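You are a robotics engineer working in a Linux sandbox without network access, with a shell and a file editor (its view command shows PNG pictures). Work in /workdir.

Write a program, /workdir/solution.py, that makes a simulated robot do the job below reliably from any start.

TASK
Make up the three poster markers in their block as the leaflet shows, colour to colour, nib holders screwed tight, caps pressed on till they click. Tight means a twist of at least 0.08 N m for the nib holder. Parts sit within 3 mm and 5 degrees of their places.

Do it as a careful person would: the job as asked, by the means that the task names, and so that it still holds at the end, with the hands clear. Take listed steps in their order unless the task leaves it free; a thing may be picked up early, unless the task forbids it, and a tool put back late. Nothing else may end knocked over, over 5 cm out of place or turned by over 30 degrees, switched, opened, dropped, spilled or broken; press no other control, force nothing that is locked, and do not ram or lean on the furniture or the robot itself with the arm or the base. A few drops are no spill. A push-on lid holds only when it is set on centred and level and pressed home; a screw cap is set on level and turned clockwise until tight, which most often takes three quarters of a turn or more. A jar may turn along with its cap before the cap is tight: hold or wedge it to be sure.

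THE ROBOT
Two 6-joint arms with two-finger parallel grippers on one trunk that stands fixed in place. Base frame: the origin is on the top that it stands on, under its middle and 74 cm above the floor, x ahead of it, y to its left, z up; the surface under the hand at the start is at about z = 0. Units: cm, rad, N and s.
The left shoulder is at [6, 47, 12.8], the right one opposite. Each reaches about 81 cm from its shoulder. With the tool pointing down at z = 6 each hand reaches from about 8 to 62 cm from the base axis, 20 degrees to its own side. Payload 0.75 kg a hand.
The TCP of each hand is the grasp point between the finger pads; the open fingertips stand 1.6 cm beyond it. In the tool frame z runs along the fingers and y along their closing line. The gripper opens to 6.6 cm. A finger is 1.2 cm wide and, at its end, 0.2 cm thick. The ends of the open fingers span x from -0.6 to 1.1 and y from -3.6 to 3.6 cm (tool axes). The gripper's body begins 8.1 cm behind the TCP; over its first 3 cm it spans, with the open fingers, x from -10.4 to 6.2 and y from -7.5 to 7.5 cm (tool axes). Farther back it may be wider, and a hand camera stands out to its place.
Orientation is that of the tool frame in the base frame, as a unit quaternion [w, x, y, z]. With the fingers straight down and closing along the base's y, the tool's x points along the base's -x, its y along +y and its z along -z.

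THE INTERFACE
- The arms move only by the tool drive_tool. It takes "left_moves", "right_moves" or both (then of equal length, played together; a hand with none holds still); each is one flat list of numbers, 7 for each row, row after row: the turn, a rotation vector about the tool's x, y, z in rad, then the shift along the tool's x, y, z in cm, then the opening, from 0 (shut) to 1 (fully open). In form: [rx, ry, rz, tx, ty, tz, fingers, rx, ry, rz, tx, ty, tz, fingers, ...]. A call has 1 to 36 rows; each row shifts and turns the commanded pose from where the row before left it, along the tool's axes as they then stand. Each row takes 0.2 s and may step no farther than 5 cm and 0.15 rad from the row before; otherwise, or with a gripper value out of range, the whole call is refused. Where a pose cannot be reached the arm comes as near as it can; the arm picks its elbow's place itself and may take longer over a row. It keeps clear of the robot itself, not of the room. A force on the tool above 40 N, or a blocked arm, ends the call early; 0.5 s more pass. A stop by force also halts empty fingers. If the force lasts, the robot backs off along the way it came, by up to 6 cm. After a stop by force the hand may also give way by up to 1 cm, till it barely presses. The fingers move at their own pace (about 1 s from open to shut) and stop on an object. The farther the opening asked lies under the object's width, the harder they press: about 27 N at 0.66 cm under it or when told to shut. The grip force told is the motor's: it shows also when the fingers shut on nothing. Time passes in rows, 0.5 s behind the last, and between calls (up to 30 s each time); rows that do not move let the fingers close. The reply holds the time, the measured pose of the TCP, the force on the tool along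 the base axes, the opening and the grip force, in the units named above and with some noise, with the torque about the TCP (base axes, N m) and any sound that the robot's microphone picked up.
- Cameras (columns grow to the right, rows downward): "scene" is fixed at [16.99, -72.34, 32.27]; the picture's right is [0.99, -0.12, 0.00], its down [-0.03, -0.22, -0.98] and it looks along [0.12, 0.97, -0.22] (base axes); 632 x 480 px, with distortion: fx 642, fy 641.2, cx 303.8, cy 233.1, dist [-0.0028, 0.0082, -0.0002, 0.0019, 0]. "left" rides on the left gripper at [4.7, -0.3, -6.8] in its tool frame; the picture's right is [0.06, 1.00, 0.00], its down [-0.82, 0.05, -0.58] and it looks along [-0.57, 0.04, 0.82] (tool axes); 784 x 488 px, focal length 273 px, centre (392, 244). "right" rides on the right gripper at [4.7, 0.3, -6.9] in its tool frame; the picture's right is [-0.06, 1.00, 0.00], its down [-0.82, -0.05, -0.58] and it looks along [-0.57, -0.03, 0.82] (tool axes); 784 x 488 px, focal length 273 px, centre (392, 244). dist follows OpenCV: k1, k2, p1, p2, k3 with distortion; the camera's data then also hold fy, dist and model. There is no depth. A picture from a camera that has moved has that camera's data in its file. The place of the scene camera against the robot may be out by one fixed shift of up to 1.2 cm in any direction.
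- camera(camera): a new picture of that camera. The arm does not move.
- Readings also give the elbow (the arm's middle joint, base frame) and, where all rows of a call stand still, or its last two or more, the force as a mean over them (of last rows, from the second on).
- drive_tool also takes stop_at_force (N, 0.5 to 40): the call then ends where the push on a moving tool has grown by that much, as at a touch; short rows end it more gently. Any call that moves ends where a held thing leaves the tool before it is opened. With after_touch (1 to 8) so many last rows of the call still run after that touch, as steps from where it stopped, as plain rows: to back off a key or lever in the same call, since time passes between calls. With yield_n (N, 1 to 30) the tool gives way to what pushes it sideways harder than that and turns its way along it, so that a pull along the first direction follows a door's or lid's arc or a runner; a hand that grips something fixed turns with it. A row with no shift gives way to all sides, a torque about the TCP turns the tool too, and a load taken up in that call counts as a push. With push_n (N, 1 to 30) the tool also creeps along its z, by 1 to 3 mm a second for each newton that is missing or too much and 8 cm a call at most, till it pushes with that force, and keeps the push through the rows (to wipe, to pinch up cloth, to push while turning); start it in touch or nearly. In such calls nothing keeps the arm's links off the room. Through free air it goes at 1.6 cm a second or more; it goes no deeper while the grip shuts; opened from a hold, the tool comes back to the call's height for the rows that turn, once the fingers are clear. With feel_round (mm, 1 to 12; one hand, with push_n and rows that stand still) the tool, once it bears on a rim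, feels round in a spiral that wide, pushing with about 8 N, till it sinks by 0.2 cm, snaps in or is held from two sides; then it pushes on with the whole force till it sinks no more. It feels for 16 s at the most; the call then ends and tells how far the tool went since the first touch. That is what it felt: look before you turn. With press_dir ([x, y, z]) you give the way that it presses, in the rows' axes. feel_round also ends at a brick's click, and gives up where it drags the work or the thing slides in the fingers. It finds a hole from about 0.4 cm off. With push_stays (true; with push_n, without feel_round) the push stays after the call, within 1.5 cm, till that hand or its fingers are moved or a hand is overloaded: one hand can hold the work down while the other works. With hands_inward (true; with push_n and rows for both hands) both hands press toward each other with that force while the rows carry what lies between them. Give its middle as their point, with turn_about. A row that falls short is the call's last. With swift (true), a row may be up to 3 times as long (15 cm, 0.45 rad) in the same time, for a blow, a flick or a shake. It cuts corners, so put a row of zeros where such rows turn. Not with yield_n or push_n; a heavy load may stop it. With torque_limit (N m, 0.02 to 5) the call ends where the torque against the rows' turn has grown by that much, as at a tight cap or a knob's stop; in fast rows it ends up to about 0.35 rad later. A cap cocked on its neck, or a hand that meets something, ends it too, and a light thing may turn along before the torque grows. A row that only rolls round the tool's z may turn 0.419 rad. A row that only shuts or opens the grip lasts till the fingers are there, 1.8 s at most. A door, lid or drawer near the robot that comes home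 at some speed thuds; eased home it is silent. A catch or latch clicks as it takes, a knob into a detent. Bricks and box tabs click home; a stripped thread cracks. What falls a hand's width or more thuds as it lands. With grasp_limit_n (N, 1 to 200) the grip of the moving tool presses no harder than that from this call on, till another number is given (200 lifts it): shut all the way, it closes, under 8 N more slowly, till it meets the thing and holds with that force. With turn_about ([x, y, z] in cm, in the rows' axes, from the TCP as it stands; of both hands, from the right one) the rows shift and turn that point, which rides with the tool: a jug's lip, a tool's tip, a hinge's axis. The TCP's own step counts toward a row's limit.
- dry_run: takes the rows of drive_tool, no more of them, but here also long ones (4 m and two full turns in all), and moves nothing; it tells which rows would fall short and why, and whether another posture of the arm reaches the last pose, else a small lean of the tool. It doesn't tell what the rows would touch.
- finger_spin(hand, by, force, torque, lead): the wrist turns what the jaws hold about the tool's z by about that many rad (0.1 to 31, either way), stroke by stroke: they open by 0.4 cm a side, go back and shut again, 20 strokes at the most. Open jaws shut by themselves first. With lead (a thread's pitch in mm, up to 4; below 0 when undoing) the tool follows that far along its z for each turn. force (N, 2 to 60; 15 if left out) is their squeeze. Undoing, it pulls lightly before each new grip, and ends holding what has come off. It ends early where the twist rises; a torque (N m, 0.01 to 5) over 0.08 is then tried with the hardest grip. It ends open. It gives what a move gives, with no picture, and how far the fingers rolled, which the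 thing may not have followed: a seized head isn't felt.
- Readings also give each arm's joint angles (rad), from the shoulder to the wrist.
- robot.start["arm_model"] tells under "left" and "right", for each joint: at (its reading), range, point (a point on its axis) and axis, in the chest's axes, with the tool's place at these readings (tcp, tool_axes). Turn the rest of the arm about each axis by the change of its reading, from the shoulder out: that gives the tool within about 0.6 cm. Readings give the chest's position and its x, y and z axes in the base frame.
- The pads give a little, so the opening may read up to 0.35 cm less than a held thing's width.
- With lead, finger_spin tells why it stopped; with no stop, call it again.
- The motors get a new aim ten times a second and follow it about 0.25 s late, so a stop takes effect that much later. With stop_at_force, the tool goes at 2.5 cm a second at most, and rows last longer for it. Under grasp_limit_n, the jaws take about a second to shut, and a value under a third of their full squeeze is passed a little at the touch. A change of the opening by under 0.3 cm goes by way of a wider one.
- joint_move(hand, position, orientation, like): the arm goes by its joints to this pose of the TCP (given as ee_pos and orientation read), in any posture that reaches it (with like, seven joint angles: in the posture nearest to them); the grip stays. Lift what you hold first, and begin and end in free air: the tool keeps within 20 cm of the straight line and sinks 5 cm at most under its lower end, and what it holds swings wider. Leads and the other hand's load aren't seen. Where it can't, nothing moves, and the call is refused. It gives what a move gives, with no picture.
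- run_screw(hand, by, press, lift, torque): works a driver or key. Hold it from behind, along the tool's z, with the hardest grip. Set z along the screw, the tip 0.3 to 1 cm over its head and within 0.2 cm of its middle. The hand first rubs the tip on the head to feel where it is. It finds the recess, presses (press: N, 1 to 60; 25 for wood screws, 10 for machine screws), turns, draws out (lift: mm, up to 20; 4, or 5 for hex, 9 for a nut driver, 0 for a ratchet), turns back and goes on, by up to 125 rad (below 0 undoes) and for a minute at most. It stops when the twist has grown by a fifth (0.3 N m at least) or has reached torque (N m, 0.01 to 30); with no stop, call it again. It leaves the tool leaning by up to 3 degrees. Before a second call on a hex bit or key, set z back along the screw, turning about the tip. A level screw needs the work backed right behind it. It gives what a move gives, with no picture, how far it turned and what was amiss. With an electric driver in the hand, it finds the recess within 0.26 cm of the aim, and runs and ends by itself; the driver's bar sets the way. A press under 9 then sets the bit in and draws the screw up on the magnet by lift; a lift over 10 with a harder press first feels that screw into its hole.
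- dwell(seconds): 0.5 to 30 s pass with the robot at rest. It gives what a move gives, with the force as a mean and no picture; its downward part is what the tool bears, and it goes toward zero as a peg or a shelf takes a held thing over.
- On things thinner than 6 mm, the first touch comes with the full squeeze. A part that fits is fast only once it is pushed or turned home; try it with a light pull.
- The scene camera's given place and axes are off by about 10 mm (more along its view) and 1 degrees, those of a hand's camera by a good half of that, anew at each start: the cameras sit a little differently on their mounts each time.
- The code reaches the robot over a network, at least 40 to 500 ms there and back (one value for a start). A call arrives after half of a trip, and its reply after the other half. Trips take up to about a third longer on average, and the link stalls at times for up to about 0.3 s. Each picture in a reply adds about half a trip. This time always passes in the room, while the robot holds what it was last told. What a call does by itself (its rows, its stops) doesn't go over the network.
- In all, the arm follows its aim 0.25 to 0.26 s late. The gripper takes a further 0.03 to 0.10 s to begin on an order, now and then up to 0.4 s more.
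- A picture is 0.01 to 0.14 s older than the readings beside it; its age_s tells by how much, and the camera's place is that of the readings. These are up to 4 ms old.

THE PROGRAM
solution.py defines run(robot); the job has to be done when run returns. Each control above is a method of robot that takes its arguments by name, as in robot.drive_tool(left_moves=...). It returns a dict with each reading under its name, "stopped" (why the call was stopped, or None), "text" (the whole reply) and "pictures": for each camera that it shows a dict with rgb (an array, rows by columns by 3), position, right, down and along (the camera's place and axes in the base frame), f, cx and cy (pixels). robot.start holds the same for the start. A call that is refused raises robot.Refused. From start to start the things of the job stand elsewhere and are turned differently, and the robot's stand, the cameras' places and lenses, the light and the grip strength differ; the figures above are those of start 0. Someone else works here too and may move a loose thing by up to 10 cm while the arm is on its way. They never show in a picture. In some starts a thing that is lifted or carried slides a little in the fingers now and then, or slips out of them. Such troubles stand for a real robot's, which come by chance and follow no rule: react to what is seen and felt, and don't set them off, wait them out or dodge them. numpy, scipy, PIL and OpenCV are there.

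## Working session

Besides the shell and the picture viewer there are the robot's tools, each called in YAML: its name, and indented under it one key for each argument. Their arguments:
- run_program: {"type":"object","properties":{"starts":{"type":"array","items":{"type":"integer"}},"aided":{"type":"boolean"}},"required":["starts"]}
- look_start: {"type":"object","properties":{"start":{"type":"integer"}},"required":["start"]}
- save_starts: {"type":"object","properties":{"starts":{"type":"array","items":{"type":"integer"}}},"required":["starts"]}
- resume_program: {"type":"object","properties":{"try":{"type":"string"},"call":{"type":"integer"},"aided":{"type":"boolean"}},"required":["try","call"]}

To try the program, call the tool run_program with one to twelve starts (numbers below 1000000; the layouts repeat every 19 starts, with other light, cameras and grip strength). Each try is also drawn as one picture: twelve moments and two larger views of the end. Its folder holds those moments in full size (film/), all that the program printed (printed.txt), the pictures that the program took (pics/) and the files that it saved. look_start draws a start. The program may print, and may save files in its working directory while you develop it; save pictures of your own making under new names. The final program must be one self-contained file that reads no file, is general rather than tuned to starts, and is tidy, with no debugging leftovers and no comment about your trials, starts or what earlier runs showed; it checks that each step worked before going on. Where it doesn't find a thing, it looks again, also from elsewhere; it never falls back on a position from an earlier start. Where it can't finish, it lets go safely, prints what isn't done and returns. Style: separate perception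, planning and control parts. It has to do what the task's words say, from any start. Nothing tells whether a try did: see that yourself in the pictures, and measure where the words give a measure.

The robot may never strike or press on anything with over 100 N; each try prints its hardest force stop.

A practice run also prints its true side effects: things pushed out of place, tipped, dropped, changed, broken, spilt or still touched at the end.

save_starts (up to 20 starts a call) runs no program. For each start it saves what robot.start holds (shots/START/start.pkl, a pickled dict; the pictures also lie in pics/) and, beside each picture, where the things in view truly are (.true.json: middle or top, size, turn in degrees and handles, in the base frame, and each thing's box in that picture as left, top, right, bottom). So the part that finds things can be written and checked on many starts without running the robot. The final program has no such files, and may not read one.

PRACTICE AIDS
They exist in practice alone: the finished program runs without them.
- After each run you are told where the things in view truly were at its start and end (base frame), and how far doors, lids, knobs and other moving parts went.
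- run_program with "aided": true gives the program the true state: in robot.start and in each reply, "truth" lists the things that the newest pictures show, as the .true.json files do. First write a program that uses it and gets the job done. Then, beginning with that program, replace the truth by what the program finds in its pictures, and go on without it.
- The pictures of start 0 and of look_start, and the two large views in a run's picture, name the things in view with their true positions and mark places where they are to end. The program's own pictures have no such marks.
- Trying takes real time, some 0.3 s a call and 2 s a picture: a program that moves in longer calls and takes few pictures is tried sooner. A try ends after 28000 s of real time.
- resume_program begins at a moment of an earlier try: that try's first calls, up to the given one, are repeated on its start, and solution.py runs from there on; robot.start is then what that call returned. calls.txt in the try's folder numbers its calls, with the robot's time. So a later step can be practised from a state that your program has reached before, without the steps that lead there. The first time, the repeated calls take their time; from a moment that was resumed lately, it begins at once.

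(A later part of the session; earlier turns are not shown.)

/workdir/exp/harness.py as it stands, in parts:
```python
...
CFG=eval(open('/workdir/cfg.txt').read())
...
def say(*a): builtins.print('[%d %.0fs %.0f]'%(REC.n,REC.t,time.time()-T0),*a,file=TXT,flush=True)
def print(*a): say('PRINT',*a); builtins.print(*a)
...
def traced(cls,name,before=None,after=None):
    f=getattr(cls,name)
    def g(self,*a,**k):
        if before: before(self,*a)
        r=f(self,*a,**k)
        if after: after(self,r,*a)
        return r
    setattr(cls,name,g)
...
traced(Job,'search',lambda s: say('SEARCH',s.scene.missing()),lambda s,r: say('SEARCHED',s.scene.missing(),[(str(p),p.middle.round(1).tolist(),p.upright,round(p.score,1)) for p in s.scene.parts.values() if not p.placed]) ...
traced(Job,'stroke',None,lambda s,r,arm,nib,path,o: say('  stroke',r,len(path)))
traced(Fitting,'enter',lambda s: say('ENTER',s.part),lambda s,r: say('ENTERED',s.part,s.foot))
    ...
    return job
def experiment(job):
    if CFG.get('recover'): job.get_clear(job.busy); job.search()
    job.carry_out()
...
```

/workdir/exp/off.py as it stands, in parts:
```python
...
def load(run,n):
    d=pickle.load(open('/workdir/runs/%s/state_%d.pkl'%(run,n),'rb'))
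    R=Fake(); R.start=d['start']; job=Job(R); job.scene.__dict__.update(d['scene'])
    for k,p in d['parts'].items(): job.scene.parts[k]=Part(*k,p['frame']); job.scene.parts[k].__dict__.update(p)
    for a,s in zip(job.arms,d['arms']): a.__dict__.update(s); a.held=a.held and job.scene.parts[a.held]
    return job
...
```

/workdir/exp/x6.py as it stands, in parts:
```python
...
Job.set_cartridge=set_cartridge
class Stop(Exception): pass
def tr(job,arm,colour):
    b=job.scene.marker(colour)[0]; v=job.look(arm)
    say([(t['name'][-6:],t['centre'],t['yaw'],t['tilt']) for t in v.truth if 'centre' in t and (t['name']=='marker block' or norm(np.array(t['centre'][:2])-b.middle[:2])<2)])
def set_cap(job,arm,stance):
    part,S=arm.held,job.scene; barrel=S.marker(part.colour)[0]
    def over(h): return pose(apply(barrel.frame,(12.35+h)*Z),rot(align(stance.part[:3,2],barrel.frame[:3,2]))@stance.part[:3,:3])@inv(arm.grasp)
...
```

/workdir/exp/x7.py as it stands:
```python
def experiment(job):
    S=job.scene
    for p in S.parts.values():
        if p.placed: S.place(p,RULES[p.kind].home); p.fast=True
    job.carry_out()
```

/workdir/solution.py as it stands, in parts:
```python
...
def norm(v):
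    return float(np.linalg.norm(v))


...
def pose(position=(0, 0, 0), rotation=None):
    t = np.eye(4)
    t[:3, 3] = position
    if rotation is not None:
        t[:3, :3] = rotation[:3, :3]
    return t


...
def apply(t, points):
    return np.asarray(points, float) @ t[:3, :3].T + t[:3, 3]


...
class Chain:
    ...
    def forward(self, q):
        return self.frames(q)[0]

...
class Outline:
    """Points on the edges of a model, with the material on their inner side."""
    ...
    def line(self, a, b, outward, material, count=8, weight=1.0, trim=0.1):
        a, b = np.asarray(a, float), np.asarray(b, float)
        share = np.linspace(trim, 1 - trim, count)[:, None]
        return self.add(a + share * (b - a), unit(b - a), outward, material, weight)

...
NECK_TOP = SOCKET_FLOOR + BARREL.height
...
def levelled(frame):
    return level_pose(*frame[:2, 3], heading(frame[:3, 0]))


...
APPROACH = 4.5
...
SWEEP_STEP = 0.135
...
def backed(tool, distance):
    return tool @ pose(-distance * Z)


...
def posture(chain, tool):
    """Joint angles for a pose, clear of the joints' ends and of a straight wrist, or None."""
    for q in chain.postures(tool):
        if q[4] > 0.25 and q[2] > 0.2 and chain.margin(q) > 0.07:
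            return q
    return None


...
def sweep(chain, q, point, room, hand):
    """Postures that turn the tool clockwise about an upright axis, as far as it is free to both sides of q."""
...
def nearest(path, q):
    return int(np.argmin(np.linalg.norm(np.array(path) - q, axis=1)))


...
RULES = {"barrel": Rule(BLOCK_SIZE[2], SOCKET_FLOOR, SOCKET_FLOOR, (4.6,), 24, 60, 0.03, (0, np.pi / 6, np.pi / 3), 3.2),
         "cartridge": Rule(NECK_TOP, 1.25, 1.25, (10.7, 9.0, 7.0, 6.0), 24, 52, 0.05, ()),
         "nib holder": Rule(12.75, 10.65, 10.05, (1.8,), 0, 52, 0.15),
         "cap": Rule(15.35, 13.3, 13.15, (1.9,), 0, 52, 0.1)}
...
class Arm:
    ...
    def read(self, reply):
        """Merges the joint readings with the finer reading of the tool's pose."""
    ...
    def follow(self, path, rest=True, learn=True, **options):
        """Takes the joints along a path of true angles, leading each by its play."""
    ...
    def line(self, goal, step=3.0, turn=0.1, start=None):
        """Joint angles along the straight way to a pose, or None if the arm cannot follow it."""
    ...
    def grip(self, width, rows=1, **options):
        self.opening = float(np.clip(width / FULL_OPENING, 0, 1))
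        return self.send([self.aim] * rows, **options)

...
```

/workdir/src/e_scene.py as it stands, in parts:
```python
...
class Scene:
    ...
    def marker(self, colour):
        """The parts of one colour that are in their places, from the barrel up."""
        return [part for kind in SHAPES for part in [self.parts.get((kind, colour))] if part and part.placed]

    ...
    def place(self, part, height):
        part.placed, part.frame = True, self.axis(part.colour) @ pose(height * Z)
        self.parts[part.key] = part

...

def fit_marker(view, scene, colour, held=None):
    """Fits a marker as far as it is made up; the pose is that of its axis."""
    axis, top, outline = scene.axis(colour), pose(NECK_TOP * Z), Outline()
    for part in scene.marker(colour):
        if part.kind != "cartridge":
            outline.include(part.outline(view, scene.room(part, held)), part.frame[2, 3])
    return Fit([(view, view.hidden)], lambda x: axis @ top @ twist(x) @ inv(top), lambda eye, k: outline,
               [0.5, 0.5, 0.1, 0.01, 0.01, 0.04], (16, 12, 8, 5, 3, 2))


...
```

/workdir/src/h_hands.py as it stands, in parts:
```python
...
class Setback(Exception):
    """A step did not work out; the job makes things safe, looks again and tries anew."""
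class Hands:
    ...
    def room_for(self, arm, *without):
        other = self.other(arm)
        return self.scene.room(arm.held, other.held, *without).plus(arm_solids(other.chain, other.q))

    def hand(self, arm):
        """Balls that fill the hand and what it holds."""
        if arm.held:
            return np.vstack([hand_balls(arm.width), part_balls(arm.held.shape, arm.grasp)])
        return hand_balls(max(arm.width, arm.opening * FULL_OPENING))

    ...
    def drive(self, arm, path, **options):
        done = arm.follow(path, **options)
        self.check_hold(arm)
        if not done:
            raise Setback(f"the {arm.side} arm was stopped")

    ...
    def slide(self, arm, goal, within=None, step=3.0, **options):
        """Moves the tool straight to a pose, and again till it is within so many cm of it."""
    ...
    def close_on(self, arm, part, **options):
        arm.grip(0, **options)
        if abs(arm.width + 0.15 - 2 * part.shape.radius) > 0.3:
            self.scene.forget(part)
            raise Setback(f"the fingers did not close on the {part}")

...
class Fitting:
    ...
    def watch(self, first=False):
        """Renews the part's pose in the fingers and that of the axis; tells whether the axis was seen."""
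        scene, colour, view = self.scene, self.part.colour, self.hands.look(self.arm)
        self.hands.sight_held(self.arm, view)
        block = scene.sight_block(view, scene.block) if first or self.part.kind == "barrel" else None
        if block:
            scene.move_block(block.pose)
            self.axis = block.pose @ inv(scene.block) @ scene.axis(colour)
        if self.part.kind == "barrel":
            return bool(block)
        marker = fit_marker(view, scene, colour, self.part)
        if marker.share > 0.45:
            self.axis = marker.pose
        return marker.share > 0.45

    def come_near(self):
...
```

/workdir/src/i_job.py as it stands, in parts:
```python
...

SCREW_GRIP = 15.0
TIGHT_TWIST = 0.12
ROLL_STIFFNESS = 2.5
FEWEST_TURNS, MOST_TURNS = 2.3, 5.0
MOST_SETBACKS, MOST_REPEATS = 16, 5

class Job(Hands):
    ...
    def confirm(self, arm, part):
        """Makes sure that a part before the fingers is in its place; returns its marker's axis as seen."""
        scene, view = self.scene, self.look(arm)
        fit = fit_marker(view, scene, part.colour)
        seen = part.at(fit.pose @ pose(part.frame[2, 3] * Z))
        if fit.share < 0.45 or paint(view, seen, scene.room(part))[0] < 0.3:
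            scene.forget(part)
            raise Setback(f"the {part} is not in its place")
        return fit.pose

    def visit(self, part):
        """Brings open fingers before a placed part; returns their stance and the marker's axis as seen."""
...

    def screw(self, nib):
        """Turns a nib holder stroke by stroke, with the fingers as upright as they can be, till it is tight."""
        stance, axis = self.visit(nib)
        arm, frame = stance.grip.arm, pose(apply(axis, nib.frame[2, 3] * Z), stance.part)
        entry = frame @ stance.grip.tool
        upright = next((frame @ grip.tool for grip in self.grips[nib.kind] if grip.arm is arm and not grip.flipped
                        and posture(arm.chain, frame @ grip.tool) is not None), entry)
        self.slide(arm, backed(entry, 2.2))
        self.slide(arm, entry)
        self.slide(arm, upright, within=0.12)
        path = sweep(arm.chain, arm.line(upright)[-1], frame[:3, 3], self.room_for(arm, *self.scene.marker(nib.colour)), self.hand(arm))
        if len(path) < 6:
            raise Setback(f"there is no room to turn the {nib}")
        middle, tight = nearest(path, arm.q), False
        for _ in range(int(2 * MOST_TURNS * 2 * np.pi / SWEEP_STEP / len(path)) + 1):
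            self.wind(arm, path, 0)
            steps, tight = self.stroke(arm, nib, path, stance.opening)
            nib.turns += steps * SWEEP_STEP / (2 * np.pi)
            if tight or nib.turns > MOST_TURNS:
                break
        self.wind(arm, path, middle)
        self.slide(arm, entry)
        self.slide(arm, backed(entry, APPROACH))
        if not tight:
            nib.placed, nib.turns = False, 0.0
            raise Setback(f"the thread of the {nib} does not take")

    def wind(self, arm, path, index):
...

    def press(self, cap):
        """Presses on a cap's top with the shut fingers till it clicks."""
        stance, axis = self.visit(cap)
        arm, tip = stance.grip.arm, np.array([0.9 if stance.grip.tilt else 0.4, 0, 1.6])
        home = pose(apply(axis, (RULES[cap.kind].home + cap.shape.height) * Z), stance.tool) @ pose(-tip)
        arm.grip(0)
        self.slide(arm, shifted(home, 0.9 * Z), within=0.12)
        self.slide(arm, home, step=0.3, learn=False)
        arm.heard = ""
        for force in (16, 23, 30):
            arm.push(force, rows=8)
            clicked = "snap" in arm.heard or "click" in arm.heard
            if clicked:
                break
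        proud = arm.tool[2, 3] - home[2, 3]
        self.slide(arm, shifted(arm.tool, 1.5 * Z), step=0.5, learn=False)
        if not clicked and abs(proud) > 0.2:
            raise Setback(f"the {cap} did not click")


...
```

```bash
cd /workdir && sed 's/  */ /g' runs/027_start60/log.txt | grep -v "^\[[0-9s ]*\] slide" | cut -c1-200 | head -150
```

```text
[174 0s 38] SNAP
[174 0s 39] PLAN red nib holder [31.76 3.71 2.65] l0/1.8 cost 0.0 1s
[177 308s 48] fit_loose [-0.11 0.08 0.11] [ 0.2 -0.2 1.1] share 0.98 n 98
[177 308s 48] paint red nib holder 0.93 1.00
[182 316s 55] shut 2.25 22.3
[185 320s 63] fit_held [ 0.04 0.01 -0. ] [ 0.2 -0.4 0. ] share 0.89 n 64
[185 320s 63] fit_block [ 0.01 0.01 -0.07] [ 0. -0.1 0. ] share 0.96 n 46
[185 320s 63] fit_marker [-0.05 -0.06 -0.09] [ 0.4 -0.3 -0.4] share 0.76 n 36 at [22.24 17.49 5.91] barrel[21.4, 17.5, 5.9] t0 tridge[21.5, 17.4, 7.0] t0
[185 320s 63] ENTER red nib holder
[187 322s 67] fit_held [-0. 0. -0.] [-0. -0. 0.] share 0.89 n 64
[187 322s 67] fit_marker [-0.1 -0.13 -0.04] [ 0.2 -0.5 0.4] share 0.73 n 34 at [22.18 17.42 5.96] barrel[21.4, 17.5, 5.9] t0 tridge[21.5, 17.4, 7.0] t0 holder[21.6, 17.3, 16.6] t0
[191 328s 76] ENTERED red nib holder [ 0. 0. 12.04]
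[193 330s 79] fit_held [-0.01 -0. 0.02] [0.1 0.4 0. ] share 0.84 n 60
[193 330s 79] fit_marker [ 0.03 -0.23 -0. ] [ 0.3 -0.3 -0. ] share 0.71 n 27 at [22.25 17.3 6. ] barrel[21.4, 17.5, 5.9] t0 tridge[21.5, 17.4, 7.0] t0 holder[21.6, 17.3, 14.2] t0
[197 336s 88] LOWERED red nib holder [ 0.13 -0.15 10.97]
[201 340s 94] fit_marker [-0.14 -0.05 0.06] [-0.2 -0.9 -0.2] share 0.78 n 99 at [22.18 17.46 6.06] barrel[21.4, 17.5, 5.9] t0 tridge[21.4, 17.6, 7.0] t0 holder[21.4, 17.5, 13.3] t0
[201 340s 94] paint red nib holder 0.83 0.99
[201 340s 94] SNAP
[201 340s 94] SCREW red nib holder
[203 342s 97] fit_marker [-0.14 -0.07 0.05] [-0.3 -0.9 -0.4] share 0.80 n 107 at [22.18 17.44 6.05] barrel[21.4, 17.5, 5.9] t0 tridge[21.4, 17.6, 7.0] t0 holder[21.4, 17.5, 13.3] t0
[203 342s 97] paint red nib holder 0.82 0.99
[208 354s 106] shut 2.29 13.2
[213 367s 127] stroke (43, np.False_) 44
[216 380s 135] shut 2.16 12.9
[221 393s 154] stroke (43, np.False_) 44
[224 405s 161] shut 2.31 14.2
[229 419s 178] stroke (43, np.False_) 44
[232 431s 186] shut 2.29 12.3
[233 437s 195] << {'torque_limit': 0.12} stopped in row 20 (left hand): the torque grew by the amount asked; the commanded pose is now the measured one
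[236 440s 200] stroke (20, np.False_) 44
[238 447s 204] shut 2.29 13.5
[239 449s 208] << {'torque_limit': 0.12} stopped in row 5 (left hand): the torque grew by the amount asked; the commanded pose is now the measured one
[242 452s 213] stroke (5, np.False_) 44
[244 456s 216] shut 2.31 14.1
[245 463s 224] << {'torque_limit': 0.12} stopped in row 19 (left hand): the held thing left the tool; the commanded pose is now the measured one
[248 468s 231] stroke (19, np.False_) 44
[250 474s 238] shut 2.31 13.7
[251 477s 244] << {'torque_limit': 0.12} stopped in row 8 (left hand): the torque grew by the amount asked; the commanded pose is now the measured one
[254 482s 250] stroke (9, np.False_) 44
[256 486s 254] shut 2.31 14.0
[257 490s 262] << {'torque_limit': 0.12} stopped in row 10 (left hand): the torque grew by the amount asked; the commanded pose is now the measured one
[258 491s 264] << {} stopped in row 3 (left hand): the held thing left the tool; the commanded pose is now the measured one
[260 493s 267] stroke (8, np.True_) 44
[263 500s 274] SCREWED red nib holder 4.08
[263 500s 274] SNAP
[263 500s 275] PLAN green nib holder [ 16.15 -10.51 2.65] l0/1.8 cost 0.4 1s
[265 505s 281] fit_loose [-0.06 0.16 0.07] [ 0.1 -0.6 0.6] share 0.90 n 90
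[265 505s 281] paint green nib holder 0.90 1.00
[268 509s 284] shut 2.31 21.5
[271 515s 292] fit_held [0.09 0. 0.01] [0.5 0.3 0. ] share 0.90 n 64
[271 515s 292] fit_block None
[271 515s 292] fit_marker [-0.46 0.5 -0.1 ] [ 0.1 -0.4 5.7] share 0.75 n 34 at [33.65 13.73 5.9 ] barrel[33.0, 13.9, 5.9] t0 tridge[33.0, 13.9, 7.0] t0 holder[35.6, 15.0, 16.8] t2
[271 515s 292] ENTER green nib holder
[273 516s 295] fit_held [ 0.01 0.01 -0.02] [-0.2 -0.3 -0. ] share 0.92 n 66
[273 516s 295] fit_marker [0.18 0.53 0. ] [ 0.3 -0.1 0.1] share 0.44 n 16 at [34.23 13.56 6. ] barrel[33.0, 13.9, 5.9] t0 tridge[33.0, 13.9, 7.0] t0 holder[33.1, 13.9, 16.4] t1
[277 523s 302] ENTERED green nib holder [ 0. 0. 12.09]
[279 524s 305] fit_held [ 0.01 -0.01 -0.01] [ 0.3 -0. 0. ] share 0.81 n 58
[279 524s 305] fit_marker [0.04 0.57 0. ] [ 0.2 -0. 0.2] share 0.53 n 14 at [34.11 13.64 6. ] barrel[33.0, 13.9, 5.9] t0 tridge[33.0, 13.9, 7.0] t0 holder[32.9, 13.8, 14.1] t0
[283 530s 314] LOWERED green nib holder [ 0.17 -0.23 11.04]
[287 534s 319] fit_marker [-0.49 0.58 0.05] [ 0.6 -0.1 0.9] share 0.69 n 89 at [33.64 13.87 6.05] barrel[33.0, 13.9, 5.9] t0 tridge[33.0, 13.9, 7.0] t0 holder[33.0, 13.9, 13.3] t0
[287 534s 319] paint green nib holder 0.91 1.00
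[287 534s 319] SNAP
[287 534s 319] SCREW green nib holder
[289 536s 321] fit_marker [-0.52 0.57 0.04] [0.6 0. 1.1] share 0.67 n 85 at [33.59 13.87 6.04] barrel[33.0, 13.9, 5.9] t0 tridge[33.0, 13.9, 7.0] t0 holder[33.0, 13.9, 13.3] t0
[289 536s 321] paint green nib holder 0.88 1.00
[294 547s 330] shut 2.25 13.6
[299 561s 351] stroke (42, np.False_) 43
[302 573s 358] shut 2.27 14.3
[307 586s 378] stroke (42, np.False_) 43
[310 597s 386] shut 2.23 13.4
[315 610s 405] stroke (42, np.False_) 43
[318 622s 414] shut 2.27 14.3
[319 627s 423] << {'torque_limit': 0.12} stopped in row 21 (left hand): the torque grew by the amount asked; the commanded pose is now the measured one
[322 631s 427] stroke (21, np.False_) 43
[324 638s 432] shut 2.23 13.8
[325 639s 435] << {'torque_limit': 0.12} stopped in row 4 (left hand): the torque grew by the amount asked; the commanded pose is now the measured one
[328 642s 439] stroke (4, np.False_) 43
[330 646s 442] shut 2.25 14.2
[331 647s 444] << {'torque_limit': 0.12} stopped in row 4 (left hand): the torque grew by the amount asked; the commanded pose is now the measured one
[334 651s 449] stroke (4, np.False_) 43
[336 654s 453] shut 2.25 14.4
[337 656s 455] << {'torque_limit': 0.12} stopped in row 5 (left hand): the torque grew by the amount asked; the commanded pose is now the measured one
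[340 659s 460] stroke (4, np.False_) 43
[342 663s 464] shut 2.27 13.7
[343 664s 466] << {'torque_limit': 0.12} stopped in row 4 (left hand): the torque grew by the amount asked; the commanded pose is now the measured one
[346 668s 472] stroke (4, np.False_) 43
[348 671s 475] shut 2.27 14.1
[349 672s 478] << {'torque_limit': 0.12} stopped in row 3 (left hand): the torque grew by the amount asked; the commanded pose is now the measured one
[352 676s 483] stroke (4, np.False_) 43
[354 680s 487] shut 2.23 13.4
[355 681s 488] << {'torque_limit': 0.12} stopped in row 4 (left hand): the torque grew by the amount asked; the commanded pose is now the measured one
[358 685s 494] stroke (4, np.False_) 43
[360 688s 497] shut 2.25 14.4
[361 690s 498] << {'torque_limit': 0.12} stopped in row 4 (left hand): the torque grew by the amount asked; the commanded pose is now the measured one
[364 694s 503] stroke (4, np.False_) 43
[367 701s 509] PRINT Setback: the thread of the green nib holder does not take.
[367 701s 509] SNAP
[370 706s 513] SEARCH []
[402 763s 585] SEARCHED [] [('green cap', [37.0, -0.1, 1.6], True, 11.3), ('red cap', [24.3, 4.2, 1.6], True, 6.3), ('blue cap', [29.9, -15.3, 1.6], True, 5.0), ('blue nib holder', [26.3, -6.4, 2.6], 
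[402 763s 585] SNAP
[402 763s 591] PLAN green nib holder [33.86 13.1 13.3 ] l12/1.8 cost 8.0 6s
[404 781s 604] fit_loose [0.23 0.37 0.83] [ 0.2 -0. -9.5] share 0.26 n 23
[404 781s 604] paint green nib holder 0.11 0.95
[404 781s 604] PRINT Setback: the green nib holder is not where it was.
[404 781s 604] SNAP
[407 785s 608] SEARCH [('nib holder', 'green')]
[450 874s 717] SEARCHED [('nib holder', 'green')] [('green cap', [37.0, -0.1, 1.6], True, 11.3), ('red cap', [24.3, 4.2, 1.6], True, 6.3), ('blue cap', [29.9, -15.3, 1.6], True, 5.0), ('blue nib holde
[450 874s 717] SNAP
[450 874s 718] PLAN blue nib holder [26.26 -6.39 2.65] l0/1.8 cost 0.0 1s
[453 894s 730] fit_loose [-0.09 0.12 0.11] [-0.2 -0.1 -0.6] share 0.93 n 94
[453 894s 730] paint blue nib holder 0.99 1.00
[458 901s 736] shut 2.29 21.7
[461 905s 742] fit_held [ 0.11 0. -0.09] [ 0. -0.1 -0. ] share 0.91 n 68
[461 905s 742] fit_block [-0. -0.07 -0.03] [ 0.1 -0.3 -0.2] share 0.87 n 45
[461 905s 742] fit_marker [ 0.12 -0.03 0. ] [-0.2 0. -0. ] share 0.40 n 19 at [27.88 15.28 6. ] block[27.0, 15.3, 1.7] t0 barrel[27.1, 15.3, 5.9] t2 tridge[27.2, 15.3, 7.0] t3 holder[26.1, 15.5, 13.4]
[461 905s 742] PRINT Setback: the place for the blue nib holder is not where it was.
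[461 905s 742] SNAP
[462 907s 745] SEARCH [('nib holder', 'green')]
[506 1000s 900] SEARCHED [('nib holder', 'green')] [('green cap', [37.0, -0.1, 1.6], True, 11.3), ('red cap', [24.3, 4.2, 1.6], True, 6.3), ('blue cap', [29.9, -15.3, 1.6], True, 5.0), ('blue nib hold
[506 1000s 900] SNAP
[506 1000s 900] PLAN blue nib holder [26.17 -6.27 2.75] l0/1.8 cost 1.5 0s
[508 1010s 912] fit_held [0.32 0. 0.07] [ 0.2 -14.4 0.5] share 0.76 n 55
[508 1010s 912] fit_block None
[508 1010s 913] fit_marker [ 1.18 -0.04 0. ] [ 0.3 -0.3 -1.4] share 0.48 n 21 at [28.98 14.99 6. ] block[27.0, 15.3, 1.7] t0 barrel[27.1, 15.3, 5.9] t1 tridge[27.0, 15.3, 7.0] t1
[508 1010s 913] ENTER blue nib holder
[510 1012s 916] fit_held [ 0. -0. 0.02] [-0.2 0.3 -0.1] share 0.86 n 54
[510 1012s 916] fit_marker [-0.22 -0.03 -0.01] [ 0.6 -0.9 0.2] share 0.87 n 46 at [27.69 15.36 5.99] block[27.0, 15.3, 1.7] t0 barrel[27.0, 15.4, 5.9] t0 tridge[26.9, 15.4, 7.0] t0 holder[28.2, 14.8, 
[514 1018s 925] ENTERED blue nib holder [-0. 0. 12.05]
[516 1020s 927] fit_held [ 0.02 -0. -0.01] [ 0.2 0.3 -0. ] share 0.77 n 52
[516 1020s 927] fit_marker [0.01 0.03 0. ] [ 0. -0. 0.] share 1.00 n 2 at [27.83 15.33 6. ] block[27.0, 15.3, 1.7] t0 barrel[27.0, 15.4, 5.9] t0 tridge[27.0, 15.3, 7.0] t0 holder[26.9, 15.4, 14.2] t1
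[520 1026s 936] LOWERED blue nib holder [ 0.08 -0.21 11.01]
[524 1030s 941] fit_marker [-0.2 -0.01 0.07] [-0.2 0.5 -0.3] share 0.86 n 79 at [27.57 15.33 6.07] block[27.0, 15.3, 1.7] t0 barrel[27.0, 15.4, 5.9] t0 tridge[27.0, 15.4, 7.0] t0 holder[27.0, 15.4, 13
[524 1030s 941] paint blue nib holder 1.00 1.00
[524 1030s 941] SNAP
[524 1030s 941] SCREW blue nib holder
[527 1036s 947] fit_marker [-0.16 -0. 0.06] [-0.1 -0.6 -0.6] share 0.78 n 103 at [27.71 15.32 6.06] block[27.0, 15.3, 1.7] t0 barrel[27.0, 15.4, 5.9] t0 tridge[27.0, 15.4, 7.0] t0 holder[27.0, 15.4, 1
[527 1036s 947] paint blue nib holder 0.90 1.00
[532 1048s 956] shut 2.33 14.7
[537 1060s 979] stroke (43, np.False_) 44
[540 1072s 986] shut 2.27 14.0
[545 1086s 1006] stroke (43, np.False_) 44
[548 1098s 1016] shut 2.18 12.6
[553 1111s 1039] stroke (43, np.False_) 44
[556 1123s 1047] shut 2.31 14.1
[557 1128s 1056] << {'torque_limit': 0.12} stopped in row 17 (left hand): the torque grew by the amount asked; the commanded pose is now the measured one
[560 1131s 1060] stroke (16, np.False_) 44
[562 1137s 1065] shut 2.31 13.9
[563 1139s 1068] << {'torque_limit': 0.12} stopped in row 5 (left hand): the torque grew by the amount asked; the commanded pose is now the measured one
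[566 1143s 1072] stroke (5, np.False_) 44
[568 1146s 1076] shut 2.31 14.1
```

View /workdir/runs/027_start60/film.png

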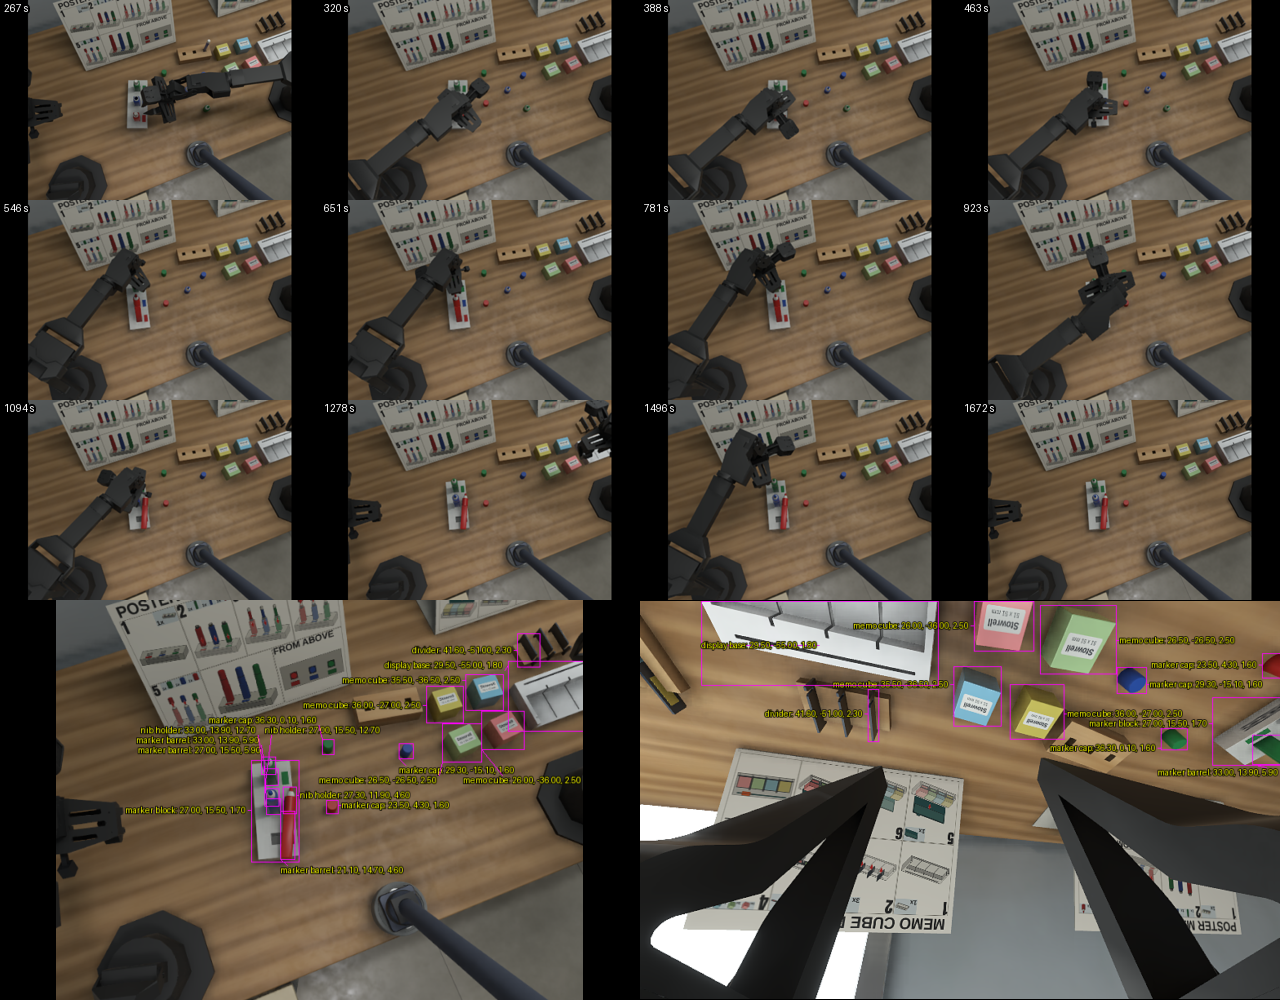

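```bash
cd /workdir && cat > exp/r1.py <<'EOF'
from dev import *
run,a,b=sys.argv[1],int(sys.argv[2]),int(sys.argv[3]); side=sys.argv[4] if len(sys.argv)>4 else 'left'
D=pickle.load(open('runs/%s/rec.pkl'%run,'rb'))
np.set_printoptions(precision=2)
for i,(name,kw,r) in enumerate(D['log']):
    n=i+D['base']+1
    if a<=n<=b and side+'_moves' in kw:
        m=np.array(kw[side+'_moves']).reshape(-1,7)
        print(n,len(m),'cmd',m[:,:3].sum(0).round(3).tolist(),m[:,3:6].sum(0),'q5 %.3f'%r[side+'_joint angles'][6],r[side+'_ee_pos'],'F',r[side+'_wrist_force'],'T',r[side+'_wrist_torque'],'w',r[side+'_gripper_width'],r[side+'_grasp_force'],(r['stopped'] or '')[:22])
EOF
./py exp/r1.py 027_start60 225 263 | sed 's/  */ /g'; ./py exp/r1.py 027_start60 317 336 | sed 's/  */ /g'
```

```text
225 36 cmd [-0.012, -0.029, 4.729] [-0.28 0.2 0.77] q5 -1.824 [21.93, 18.42, 13.17] F [0.2, 0.6, 4.3] T [-0.25, -0.05, 0.08] w 2.31 15.1 
226 6 cmd [-0.0, -0.0, 0.81] [-0. 0. 0.] q5 -2.634 [21.92, 18.41, 13.13] F [0.6, -0.9, 6.9] T [-0.05, 0.01, 0.03] w 2.31 14.4 
227 5 cmd [-0.007, 0.027, 0.264] [ 0.26 0.07 -0.74] q5 -2.909 [22.02, 18.38, 13.15] F [-0.5, 1.8, 0.8] T [-0.22, 0.03, 0.06] w 2.31 14.3 
228 1 cmd [0.0, -0.002, -0.01] [-0.05 -0.09 0.12] q5 -2.908 [22.03, 18.38, 13.15] F [-0.4, 0.7, -0.9] T [-0.11, 0.1, 0.04] w 2.31 14.2 
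229 1 cmd [0.0, 0.0, 0.0] [0. 0. 0.] q5 -2.899 [22.07, 18.39, 13.17] F [0.9, -0.3, -1.7] T [-0.05, 0.02, 0.0] w 3.4 0.1 
230 36 cmd [-0.007, 0.02, -4.584] [ 0.1 0.21 -0.86] q5 1.676 [21.98, 18.32, 13.52] F [1.0, -0.4, -3.1] T [0.02, -0.06, -0.05] w 3.4 0.1 
231 12 cmd [-0.002, -0.019, -1.211] [-0.11 -0.08 0.74] q5 2.892 [21.98, 18.27, 13.54] F [0.1, -2.8, 2.1] T [0.07, -0.01, -0.02] w 3.4 0.1 
232 1 cmd [0.0, 0.0, 0.0] [0. 0. 0.] q5 2.890 [21.99, 18.3, 13.53] F [0.4, -1.6, 2.4] T [0.01, -0.06, 0.01] w 2.29 12.3 
233 36 cmd [-0.005, -0.013, 4.733] [0.12 0.03 0.63] q5 0.443 [21.98, 18.23, 13.15] F [-1.3, 1.3, 0.8] T [-0.19, -0.13, -0.07] w 2.31 12.5 stopped in row 20 (lef
234 5 cmd [0.004, -0.0, 0.254] [ 0. 0.01 -0.09] q5 0.201 [21.97, 18.38, 13.19] F [-0.2, -0.2, 1.5] T [0.21, 0.0, 0.14] w 2.14 12.2 
235 1 cmd [-0.003, 0.007, -0.013] [0.1 0.05 0.07] q5 0.213 [21.96, 18.38, 13.19] F [1.1, -1.4, 3.5] T [0.02, 0.09, 0.06] w 2.14 11.0 
236 1 cmd [0.0, 0.0, 0.0] [0. 0. 0.] q5 0.213 [21.96, 18.38, 13.19] F [-1.7, 0.9, -0.1] T [-0.18, -0.11, 0.01] w 3.44 0.1 
237 25 cmd [0.007, -0.061, -2.687] [-0.59 -0.01 -0.08] q5 2.896 [22.11, 18.11, 13.32] F [1.1, -1.0, 1.1] T [-0.25, -0.09, 0.0] w 3.44 0.1 
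238 1 cmd [0.0, 0.0, 0.0] [0. 0. 0.] q5 2.896 [22.11, 18.14, 13.31] F [1.4, -3.8, 2.7] T [0.02, -0.05, 0.02] w 2.29 13.5 
239 36 cmd [-0.013, -0.028, 4.733] [-0.27 0.22 0.75] q5 2.545 [21.83, 18.06, 13.25] F [-1.1, -0.1, -0.5] T [-0.03, -0.15, -0.13] w 2.1 12.6 stopped in row 5 (left
240 6 cmd [0.004, -0.009, 0.335] [-0.27 -0.19 0.02] q5 2.225 [21.77, 18.13, 13.35] F [0.3, -3.5, 3.0] T [0.1, 0.21, 0.1] w 1.83 13.3 
241 1 cmd [-0.002, 0.008, -0.012] [ 0.22 0.13 -0.11] q5 2.231 [21.75, 18.11, 13.35] F [0.2, -1.2, 0.4] T [0.19, 0.14, -0.06] w 1.83 13.0 
242 1 cmd [0.0, 0.0, 0.0] [0. 0. 0.] q5 2.236 [21.79, 18.12, 13.35] F [1.1, -1.7, 0.1] T [0.07, 0.09, 0.01] w 3.42 0.1 
243 10 cmd [-0.013, -0.0, -0.663] [-0.21 0.04 0.1 ] q5 2.899 [21.98, 18.51, 12.92] F [-0.1, 0.4, -2.2] T [-0.09, -0.07, -0.03] w 3.42 0.0 
244 1 cmd [0.0, 0.0, 0.0] [0. 0. 0.] q5 2.901 [21.99, 18.51, 12.93] F [1.3, -2.4, -0.2] T [0.2, 0.22, 0.01] w 2.31 14.1 
245 36 cmd [0.006, 0.03, 4.731] [ 0.29 -0. -0.84] q5 0.654 [21.49, 18.08, 13.4] F [-2.1, 2.1, -0.7] T [-0.12, -0.19, -0.02] w 0.0 17.7 stopped in row 19 (lef
246 6 cmd [-0.016, -0.01, 0.33] [-0.38 0.42 0.15] q5 0.326 [21.63, 18.14, 13.33] F [-7.0, 3.0, 3.4] T [-0.12, -0.17, 0.03] w 0.0 17.8 
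247 1 cmd [0.006, 0.002, 0.002] [ 0.17 -0.33 -0.07] q5 0.328 [21.56, 18.12, 13.33] F [-3.5, 3.8, 2.0] T [-0.22, -0.13, 0.03] w 0.0 17.0 
248 1 cmd [0.0, 0.0, 0.0] [0. 0. 0.] q5 0.328 [21.31, 18.16, 13.34] F [0.3, -1.3, 1.2] T [0.19, 0.14, 0.03] w 3.4 0.0 
249 23 cmd [-0.011, 0.01, -2.567] [-0.73 0.5 0.07] q5 2.889 [22.18, 18.21, 13.01] F [2.3, -2.6, -0.7] T [-0.23, -0.05, -0.02] w 3.4 0.2 
250 1 cmd [0.0, 0.0, 0.0] [0. 0. 0.] q5 2.889 [22.16, 18.22, 13.0] F [4.1, -5.1, 0.9] T [0.19, 0.06, 0.02] w 2.31 13.7 
251 36 cmd [-0.001, 0.007, 4.864] [-0.3 0.23 -0.41] q5 1.970 [22.52, 18.69, 13.27] F [0.7, 2.9, -0.4] T [-0.22, -0.09, 0.01] w 0.84 2.9 stopped in row 8 (left
252 6 cmd [-0.008, 0.016, 0.3] [ 0.7 0.17 -0.01] q5 1.679 [22.53, 18.44, 13.31] F [7.7, -0.2, 5.5] T [0.2, 0.06, 0.03] w 0.0 17.7 
253 1 cmd [0.004, -0.011, -0.014] [-0.56 -0.16 -0.06] q5 1.679 [22.61, 18.48, 13.3] F [5.1, -2.0, 2.6] T [0.05, 0.11, 0.04] w 0.0 17.6 
254 1 cmd [0.0, 0.0, 0.0] [0. 0. 0.] q5 1.681 [22.69, 18.54, 13.31] F [-0.2, 0.5, 0.4] T [0.1, 0.0, 0.03] w 3.4 0.1 
255 13 cmd [0.002, 0.006, -1.201] [0.85 0.3 0.06] q5 2.889 [21.79, 18.28, 13.13] F [-0.1, 1.6, -0.3] T [0.12, 0.1, 0.0] w 3.4 0.1 
256 1 cmd [0.0, 0.0, 0.0] [0. 0. 0.] q5 2.894 [21.75, 18.16, 13.16] F [0.3, -1.7, 2.0] T [0.26, 0.12, -0.01] w 2.31 14.0 
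257 36 cmd [0.011, 0.019, 4.861] [ 0.09 -0.18 -0.77] q5 1.855 [22.44, 18.51, 13.33] F [2.7, 0.9, -0.7] T [-0.05, -0.05, 0.03] w 1.2 5.5 stopped in row 10 (lef
258 6 cmd [-0.004, 0.01, 0.319] [0.46 0.17 0.05] q5 1.770 [22.56, 18.58, 13.3] F [1.3, -0.5, -0.1] T [-0.13, 0.03, 0.02] w 0.0 17.6 stopped in row 3 (left
259 1 cmd [0.0, 0.0, 0.0] [0. 0. 0.] q5 1.775 [22.6, 18.61, 13.29] F [2.6, -0.9, 0.7] T [-0.07, 0.05, 0.02] w 0.0 17.1 
260 1 cmd [0.0, 0.0, 0.0] [0. 0. 0.] q5 1.775 [22.53, 18.57, 13.3] F [1.6, -1.0, -0.4] T [0.15, -0.04, 0.03] w 3.4 0.0 
261 18 cmd [-0.027, -0.006, 1.856] [0.59 0.36 0.02] q5 -0.079 [21.83, 18.26, 12.92] F [0.4, 0.0, -2.9] T [-0.18, -0.14, -0.03] w 3.4 0.1 
262 4 cmd [-0.003, -0.003, 0.002] [ 0.01 0.06 -0.11] q5 -0.075 [21.94, 18.34, 13.18] F [0.1, 1.5, -1.5] T [-0.06, -0.09, -0.02] w 3.4 0.1 
263 5 cmd [-0.0, -0.002, -0.001] [ 0.11 0.07 -4.53] q5 -0.082 [22.04, 18.29, 17.65] F [-0.3, -0.2, -1.8] T [0.03, 0.0, 0.04] w 3.4 0.1 
317 10 cmd [-0.001, -0.014, -0.94] [ 0.16 -0.01 0.52] q5 2.819 [33.3, 14.51, 13.12] F [-1.4, 2.1, -1.4] T [-0.11, -0.19, -0.02] w 3.36 0.0 
318 1 cmd [0.0, 0.0, 0.0] [0. 0. 0.] q5 2.819 [33.3, 14.52, 13.13] F [0.0, -0.2, -0.2] T [-0.18, -0.11, 0.01] w 2.27 14.3 
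319 36 cmd [0.011, 0.017, 4.729] [ 0.06 -0.01 -0.99] q5 0.227 [33.25, 14.52, 13.41] F [0.6, 0.4, 0.5] T [-0.07, -0.03, -0.01] w 2.18 12.3 stopped in row 21 (lef
320 5 cmd [-0.003, 0.001, 0.239] [-0.01 0.07 0.18] q5 0.000 [33.27, 14.59, 13.24] F [-3.1, 2.4, -1.7] T [-0.19, -0.14, 0.18] w 2.25 14.2 
321 1 cmd [0.001, 0.001, -0.015] [ 0.03 0.01 -0.01] q5 0.003 [33.27, 14.59, 13.24] F [-0.3, 0.3, 0.1] T [-0.17, -0.07, 0.08] w 2.25 14.3 
322 1 cmd [0.0, 0.0, 0.0] [0. 0. 0.] q5 0.003 [33.27, 14.59, 13.24] F [0.1, 0.5, -0.1] T [-0.11, -0.03, 0.01] w 3.36 0.1 
323 25 cmd [-0.002, 0.029, -2.82] [-0.2 -0.07 0.02] q5 2.820 [33.39, 14.53, 12.87] F [5.8, -6.1, 1.8] T [0.21, 0.1, 0.0] w 3.36 0.1 
324 1 cmd [0.0, 0.0, 0.0] [0. 0. 0.] q5 2.822 [33.34, 14.51, 12.86] F [6.2, -6.0, 2.9] T [0.0, 0.15, -0.03] w 2.23 13.8 
325 36 cmd [0.005, 0.023, 4.858] [ 0.04 -0.05 -1.03] q5 2.503 [33.3, 14.56, 12.96] F [-0.3, 0.6, -0.6] T [-0.09, -0.08, -0.03] w 2.25 12.0 stopped in row 4 (left
326 5 cmd [0.002, 0.006, 0.222] [-0.04 0.03 -0.26] q5 2.295 [33.25, 14.47, 12.97] F [-0.2, -0.4, -0.1] T [0.09, -0.14, 0.15] w 2.29 13.0 
327 1 cmd [-0.001, -0.003, -0.011] [0.11 0. 0.24] q5 2.293 [33.25, 14.47, 12.98] F [-2.9, 3.1, -0.9] T [-0.14, -0.09, 0.02] w 2.29 13.5 
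328 1 cmd [0.0, 0.0, 0.0] [0. 0. 0.] q5 2.293 [33.25, 14.45, 13.0] F [-3.5, 4.7, -1.9] T [-0.18, -0.1, -0.01] w 3.38 0.0 
329 8 cmd [0.006, 0.002, -0.529] [-0.06 0.12 -0.24] q5 2.824 [33.17, 14.62, 12.95] F [-4.0, 5.7, -3.8] T [-0.21, -0.11, -0.01] w 3.38 0.1 
330 1 cmd [0.0, 0.0, 0.0] [0. 0. 0.] q5 2.824 [33.18, 14.6, 12.98] F [-2.2, 3.4, 0.9] T [0.1, 0.02, 0.01] w 2.25 14.2 
331 36 cmd [0.007, 0.027, 4.859] [ 0.12 -0.11 -1.07] q5 2.590 [33.34, 14.56, 13.01] F [-0.6, -0.2, -0.1] T [-0.15, -0.11, -0.03] w 2.21 13.3 stopped in row 4 (left
332 6 cmd [-0.003, 0.005, 0.31] [-0.03 0.1 -0.21] q5 2.293 [33.27, 14.51, 13.05] F [-1.0, 1.0, 0.0] T [-0.18, -0.22, 0.12] w 2.31 13.2 
333 1 cmd [-0.002, 0.0, -0.013] [0.04 0.01 0.15] q5 2.295 [33.27, 14.51, 13.05] F [0.7, -1.7, 0.6] T [0.02, 0.0, 0.03] w 2.31 12.8 
334 1 cmd [0.0, 0.0, 0.0] [0. 0. 0.] q5 2.297 [33.27, 14.52, 13.05] F [1.4, -2.5, -0.7] T [-0.04, 0.0, 0.01] w 3.4 0.1 
335 8 cmd [0.011, -0.008, -0.527] [-0.11 -0.01 -0.16] q5 2.826 [33.34, 14.57, 13.22] F [1.1, 0.9, -0.2] T [-0.14, -0.1, -0.03] w 3.4 0.1 
336 1 cmd [0.0, 0.0, 0.0] [0. 0. 0.] q5 2.826 [33.33, 14.57, 13.21] F [3.6, -1.7, 1.9] T [0.0, 0.03, -0.01] w 2.25 14.4 
```

```bash
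cd /workdir
./py - <<'EOF'
def sub(path, old, new, count=1):
    s=open(path).read()
    assert old in s, (path, old[:60])
    open(path,'w').write(s.replace(old,new,count))
s=open('src/i_job.py').read()
a=s.index('    def screw(self, nib):'); b=s.index('    def press(self, cap):')
s=s[:a]+'''    def screw(self, nib):
        """Turns a nib holder tight, with the fingers as upright as they can be."""
        stance, axis = self.visit(nib)
        arm, frame = stance.grip.arm, pose(apply(axis, nib.frame[2, 3] * Z), stance.part)
        entry = frame @ stance.grip.tool
        upright = next((frame @ grip.tool for grip in self.grips[nib.kind] if grip.arm is arm and not grip.flipped
                        and posture(arm.chain, frame @ grip.tool) is not None), entry)
        self.slide(arm, backed(entry, 2.2))
        for tool in (entry, upright) if stance.grip.tilt else (entry,):
            self.slide(arm, tool, within=0.15)
        room = self.room_for(arm, *self.scene.marker(nib.colour))
        screwing = Screwing(self, stance, nib, sweep(arm.chain, arm.line(upright)[-1], frame[:3, 3], room, self.hand(arm)))
        tight = screwing.tighten()
        if tight and nib.turns < FEWEST_TURNS:
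            screwing.loosen()
            tight = screwing.tighten()
        if stance.grip.tilt:
            screwing.wind(screwing.first)
            self.slide(arm, entry)
        self.slide(arm, backed(arm.tool, APPROACH))
        if not tight:
            nib.placed, nib.turns = False, 0.0
            raise Setback(f"the thread of the {nib} does not take")
        self.scene.place(nib, RULES[nib.kind].home)
        self.confirm(arm, nib)

'''+s[b:]
s=s.replace('''SCREW_GRIP = 15.0
TIGHT_TWIST = 0.12
ROLL_STIFFNESS = 2.5
FEWEST_TURNS, MOST_TURNS = 2.3, 5.0
''','')
open('src/i_job.py','w').write(s)
s=open('src/h_hands.py').read()
s+='''

SCREW_GRIP, TIGHT_TWIST = 22.0, 0.12
FEWEST_TURNS, FAST_TURNS, MOST_TURNS = 2.3, 2.7, 4.6


class Screwing:
    """Turns a nib holder stroke by stroke along a clockwise path of the fingers round it."""

    def __init__(self, hands, stance, nib, path):
        if len(path) < 6:
            raise Setback(f"there is no room to turn the {nib}")
        self.hands, self.arm, self.opening, self.nib, self.path = hands, stance.grip.arm, stance.opening, nib, path
        self.first = self.index

    @property
    def index(self):
        return nearest(self.path, self.arm.q)

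    def onward(self, end, rows_per_step):
        """The joint angles from where the arm is to a place on the path."""
        way, angles = 1 if end > self.index else -1, [self.arm.q]
        for k in range(self.index, end, way):
            step = self.path[k + way] - self.path[k]
            angles += list(np.linspace(angles[-1], angles[-1] + step, rows_per_step(abs(k - self.index)) + 1)[1:])
        return angles

    def wind(self, end):
        """Turns the open fingers to a place on the path, and centres them."""
        arm, goal = self.arm, self.arm.chain.forward(self.path[end])
        self.hands.drive(arm, self.onward(end, lambda steps: 1), learn=False)
        if norm(arm.tool[:2, 3] - goal[:2, 3]) > 0.12 or abs(arm.tool[2, 3] - goal[2, 3]) > 0.3:
            self.hands.slide(arm, goal, within=0.15)

    def stroke(self, end, slowly=False):
        """Grips, turns to a place on the path and lets go; tells whether the twist stopped the turn."""
        def rows_per_step(steps):
            return 6 if slowly else 3 if nib.turns + steps * SWEEP_STEP / (2 * np.pi) > FAST_TURNS else 1

        arm, nib, start = self.arm, self.nib, self.index
        self.hands.close_on(arm, nib, grasp_limit_n=SCREW_GRIP)
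        arm.follow(self.onward(end, rows_per_step), learn=False, torque_limit=TIGHT_TWIST if end > start else 3 * TIGHT_TWIST)
        stopped = arm.reply["stopped"]
        nib.turns += (self.index - start) * SWEEP_STEP / (2 * np.pi)
        arm.grip(self.opening, grasp_limit_n=200)
        if stopped and "torque" not in stopped:
            raise Setback(f"the fingers lost the {nib}")
        return bool(stopped)

    def tighten(self):
        """Tight is what stops a turn and then, gripped anew, a slow one too."""
        last = len(self.path) - 1
        for _ in range(40):
            self.wind(0)
            if self.stroke(last):
                self.wind(min(self.index, last - 4))
                if self.stroke(self.index + 4, slowly=True):
                    return True
            if self.nib.turns > MOST_TURNS:
                break
        return False

    def loosen(self):
        """Turns back a little, so that a nib holder that sits askew can drop onto its thread."""
        self.wind(len(self.path) - 1)
        self.stroke(max(len(self.path) - 24, 0))
'''
s=s.replace('''        marker = fit_marker(view, scene, colour, self.part)
        if marker.share > 0.45:
            self.axis = marker.pose
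        return marker.share > 0.45
''','''        marker = fit_marker(view, scene, colour, levelled(self.axis), 0.5 if first else 0.15, self.part)
        seen = marker.share > 0.45 and marker.count > 12
        self.axis = marker.pose if seen else self.axis
        return seen
''')
open('src/h_hands.py','w').write(s)
sub('src/e_scene.py','''def fit_marker(view, scene, colour, held=None):
    """Fits a marker as far as it is made up; the pose is that of its axis."""
    axis, top, outline = scene.axis(colour), pose(NECK_TOP * Z), Outline()
''','''def fit_marker(view, scene, colour, axis, stray=0.5, held=None):
    """Fits the axis of a marker, as far as that is made up, starting from a guess."""
    top, outline = pose(NECK_TOP * Z), Outline()
''')
sub('src/e_scene.py','[0.5, 0.5, 0.1, 0.01, 0.01, 0.04], (16, 12, 8, 5, 3, 2))','[stray, stray, 0.1, 0.008, 0.008, 0.04], (16, 12) * (stray > 0.3) + (8, 5, 3, 2))')
sub('src/i_job.py','fit = fit_marker(view, scene, part.colour)','fit = fit_marker(view, scene, part.colour, scene.axis(part.colour))')
sub('exp/harness.py',"traced(Job,'stroke',None,lambda s,r,arm,nib,path,o: say('  stroke',r,len(path)))","traced(Screwing,'stroke',lambda s,e: say('  from',s.index,s.arm.tool[:3,3]),lambda s,r,e: say('  stroke',r,s.index,len(s.path),'%.2f'%s.nib.turns,s.arm.tool[:3,3]))")
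sub('exp/harness.py',"""        if before: before(self,*a)
""","""        if before: before(self,*a)
""")
sub('exp/harness.py',"def experiment(job):","""class Stop(Exception): pass
def limit(s,a):
    s.nset=getattr(s,'nset',0)+1
    if s.nset>CFG.get('setbacks',99): raise Stop()
traced(Job,'get_clear',None,lambda s,r,a: limit(s,a))
def experiment(job):""")
EOF
echo "{'resume':('023_start60',174),'setbacks':0}" > cfg.txt; ./build.sh exp/harness.py exp/x7.py; ./py -c "
import ast; ast.parse(open('solution.py').read()); import dev"
cat > lg.sh <<'EOF'
#!/bin/bash
# lg.sh run [regex to keep] [width]
sed 's/  */ /g; s/\[ /[/g; s/ \]/]/g' /workdir/runs/$1/log.txt | grep -E "${2:-.}" | grep -v -E "${4:-NOTHING}" | cut -c1-${3:-170}
EOF
chmod +x lg.sh
```

```text
(no output)
```

resume_program:
  try: "023_start60"
  call: 174
  aided: true

```text
start 60: the program ran to its end; ended at 344 s after 29 calls; force stops 0; side effects: none; picture: runs/028_start60/film.png
truly, at the start (base frame, cm): marker block middle [27.3, 15.3, 1.7], turned -21.0 degrees; marker barrel middle [27.8, 39.0, 1.1], turned -97.0 degrees; ink cartridge middle [39.9, -15.3, 6.4], turned -101.0 degrees; marker barrel middle [27.1, 28.3, 1.1], turned -90.0 degrees; ink cartridge middle [39.0, -19.8, 6.4], turned -101.0 degrees; marker barrel middle [42.2, 26.0, 1.1], turned -88.0 degrees; ink cartridge middle [40.8, -10.9, 6.4], turned -101.0 degrees; nib holder middle [31.0, 3.8, 2.7], turned -161.0 degrees; marker cap middle [23.5, 4.3, 1.6], turned 93.0 degrees; nib holder middle [25.6, -6.2, 2.7], turned 156.0 degrees; marker cap middle [29.3, -15.1, 1.6], turned 156.0 degrees; nib holder middle [15.5, -10.4, 2.7], turned -173.0 degrees; marker cap middle [36.3, 0.1, 1.6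], turned -60.0 degrees; cartridge holder middle [39.9, -15.3, 2.0], turned -101.0 degrees; marker leaflet middle [58.9, 9.9, 13.3], turned -91.0 degrees; memo cube middle [36.0, -27.0, 2.5], turned -94.0 degrees
truly, at the end (base frame, cm): marker block middle [27.3, 15.3, 1.7], turned -21.0 degrees; marker barrel middle [21.5, 17.5, 5.9], turned -21.0 degrees; marker barrel middle [27.2, 15.3, 5.9], turned -21.0 degrees; marker barrel middle [33.1, 13.1, 5.9], turned 159.0 degrees; nib holder middle [21.9, 16.6, 13.8], turned -171.0 degrees; marker cap middle [23.5, 4.3, 1.6], turned 93.0 degrees; nib holder middle [25.6, -6.2, 2.7], turned 156.0 degrees; marker cap middle [29.3, -15.1, 1.6], turned 156.0 degrees; nib holder middle [15.5, -10.4, 2.7], turned -173.0 degrees; marker cap middle [36.3, 0.1, 1.6], turned -60.0 degrees; memo cube middle [26.0, -36.0, 2.5], turned -85.0 degrees; memo cube middle [35.5, -36.5, 2.5], turned -96.0 degrees; memo cube middle [26.5, -26.5, 2.5], turned -87.0 degrees; display base middle [29.5, -55.0, 1.8], turned -90.0 degrees; memo cube middle [36.0, -27.0, 2.5], turned -94.0 degrees; divider middle [41.6, -51.0, 2.3], turned -90.0 degrees
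Setback: the red nib holder is not in its place.
EXC
```

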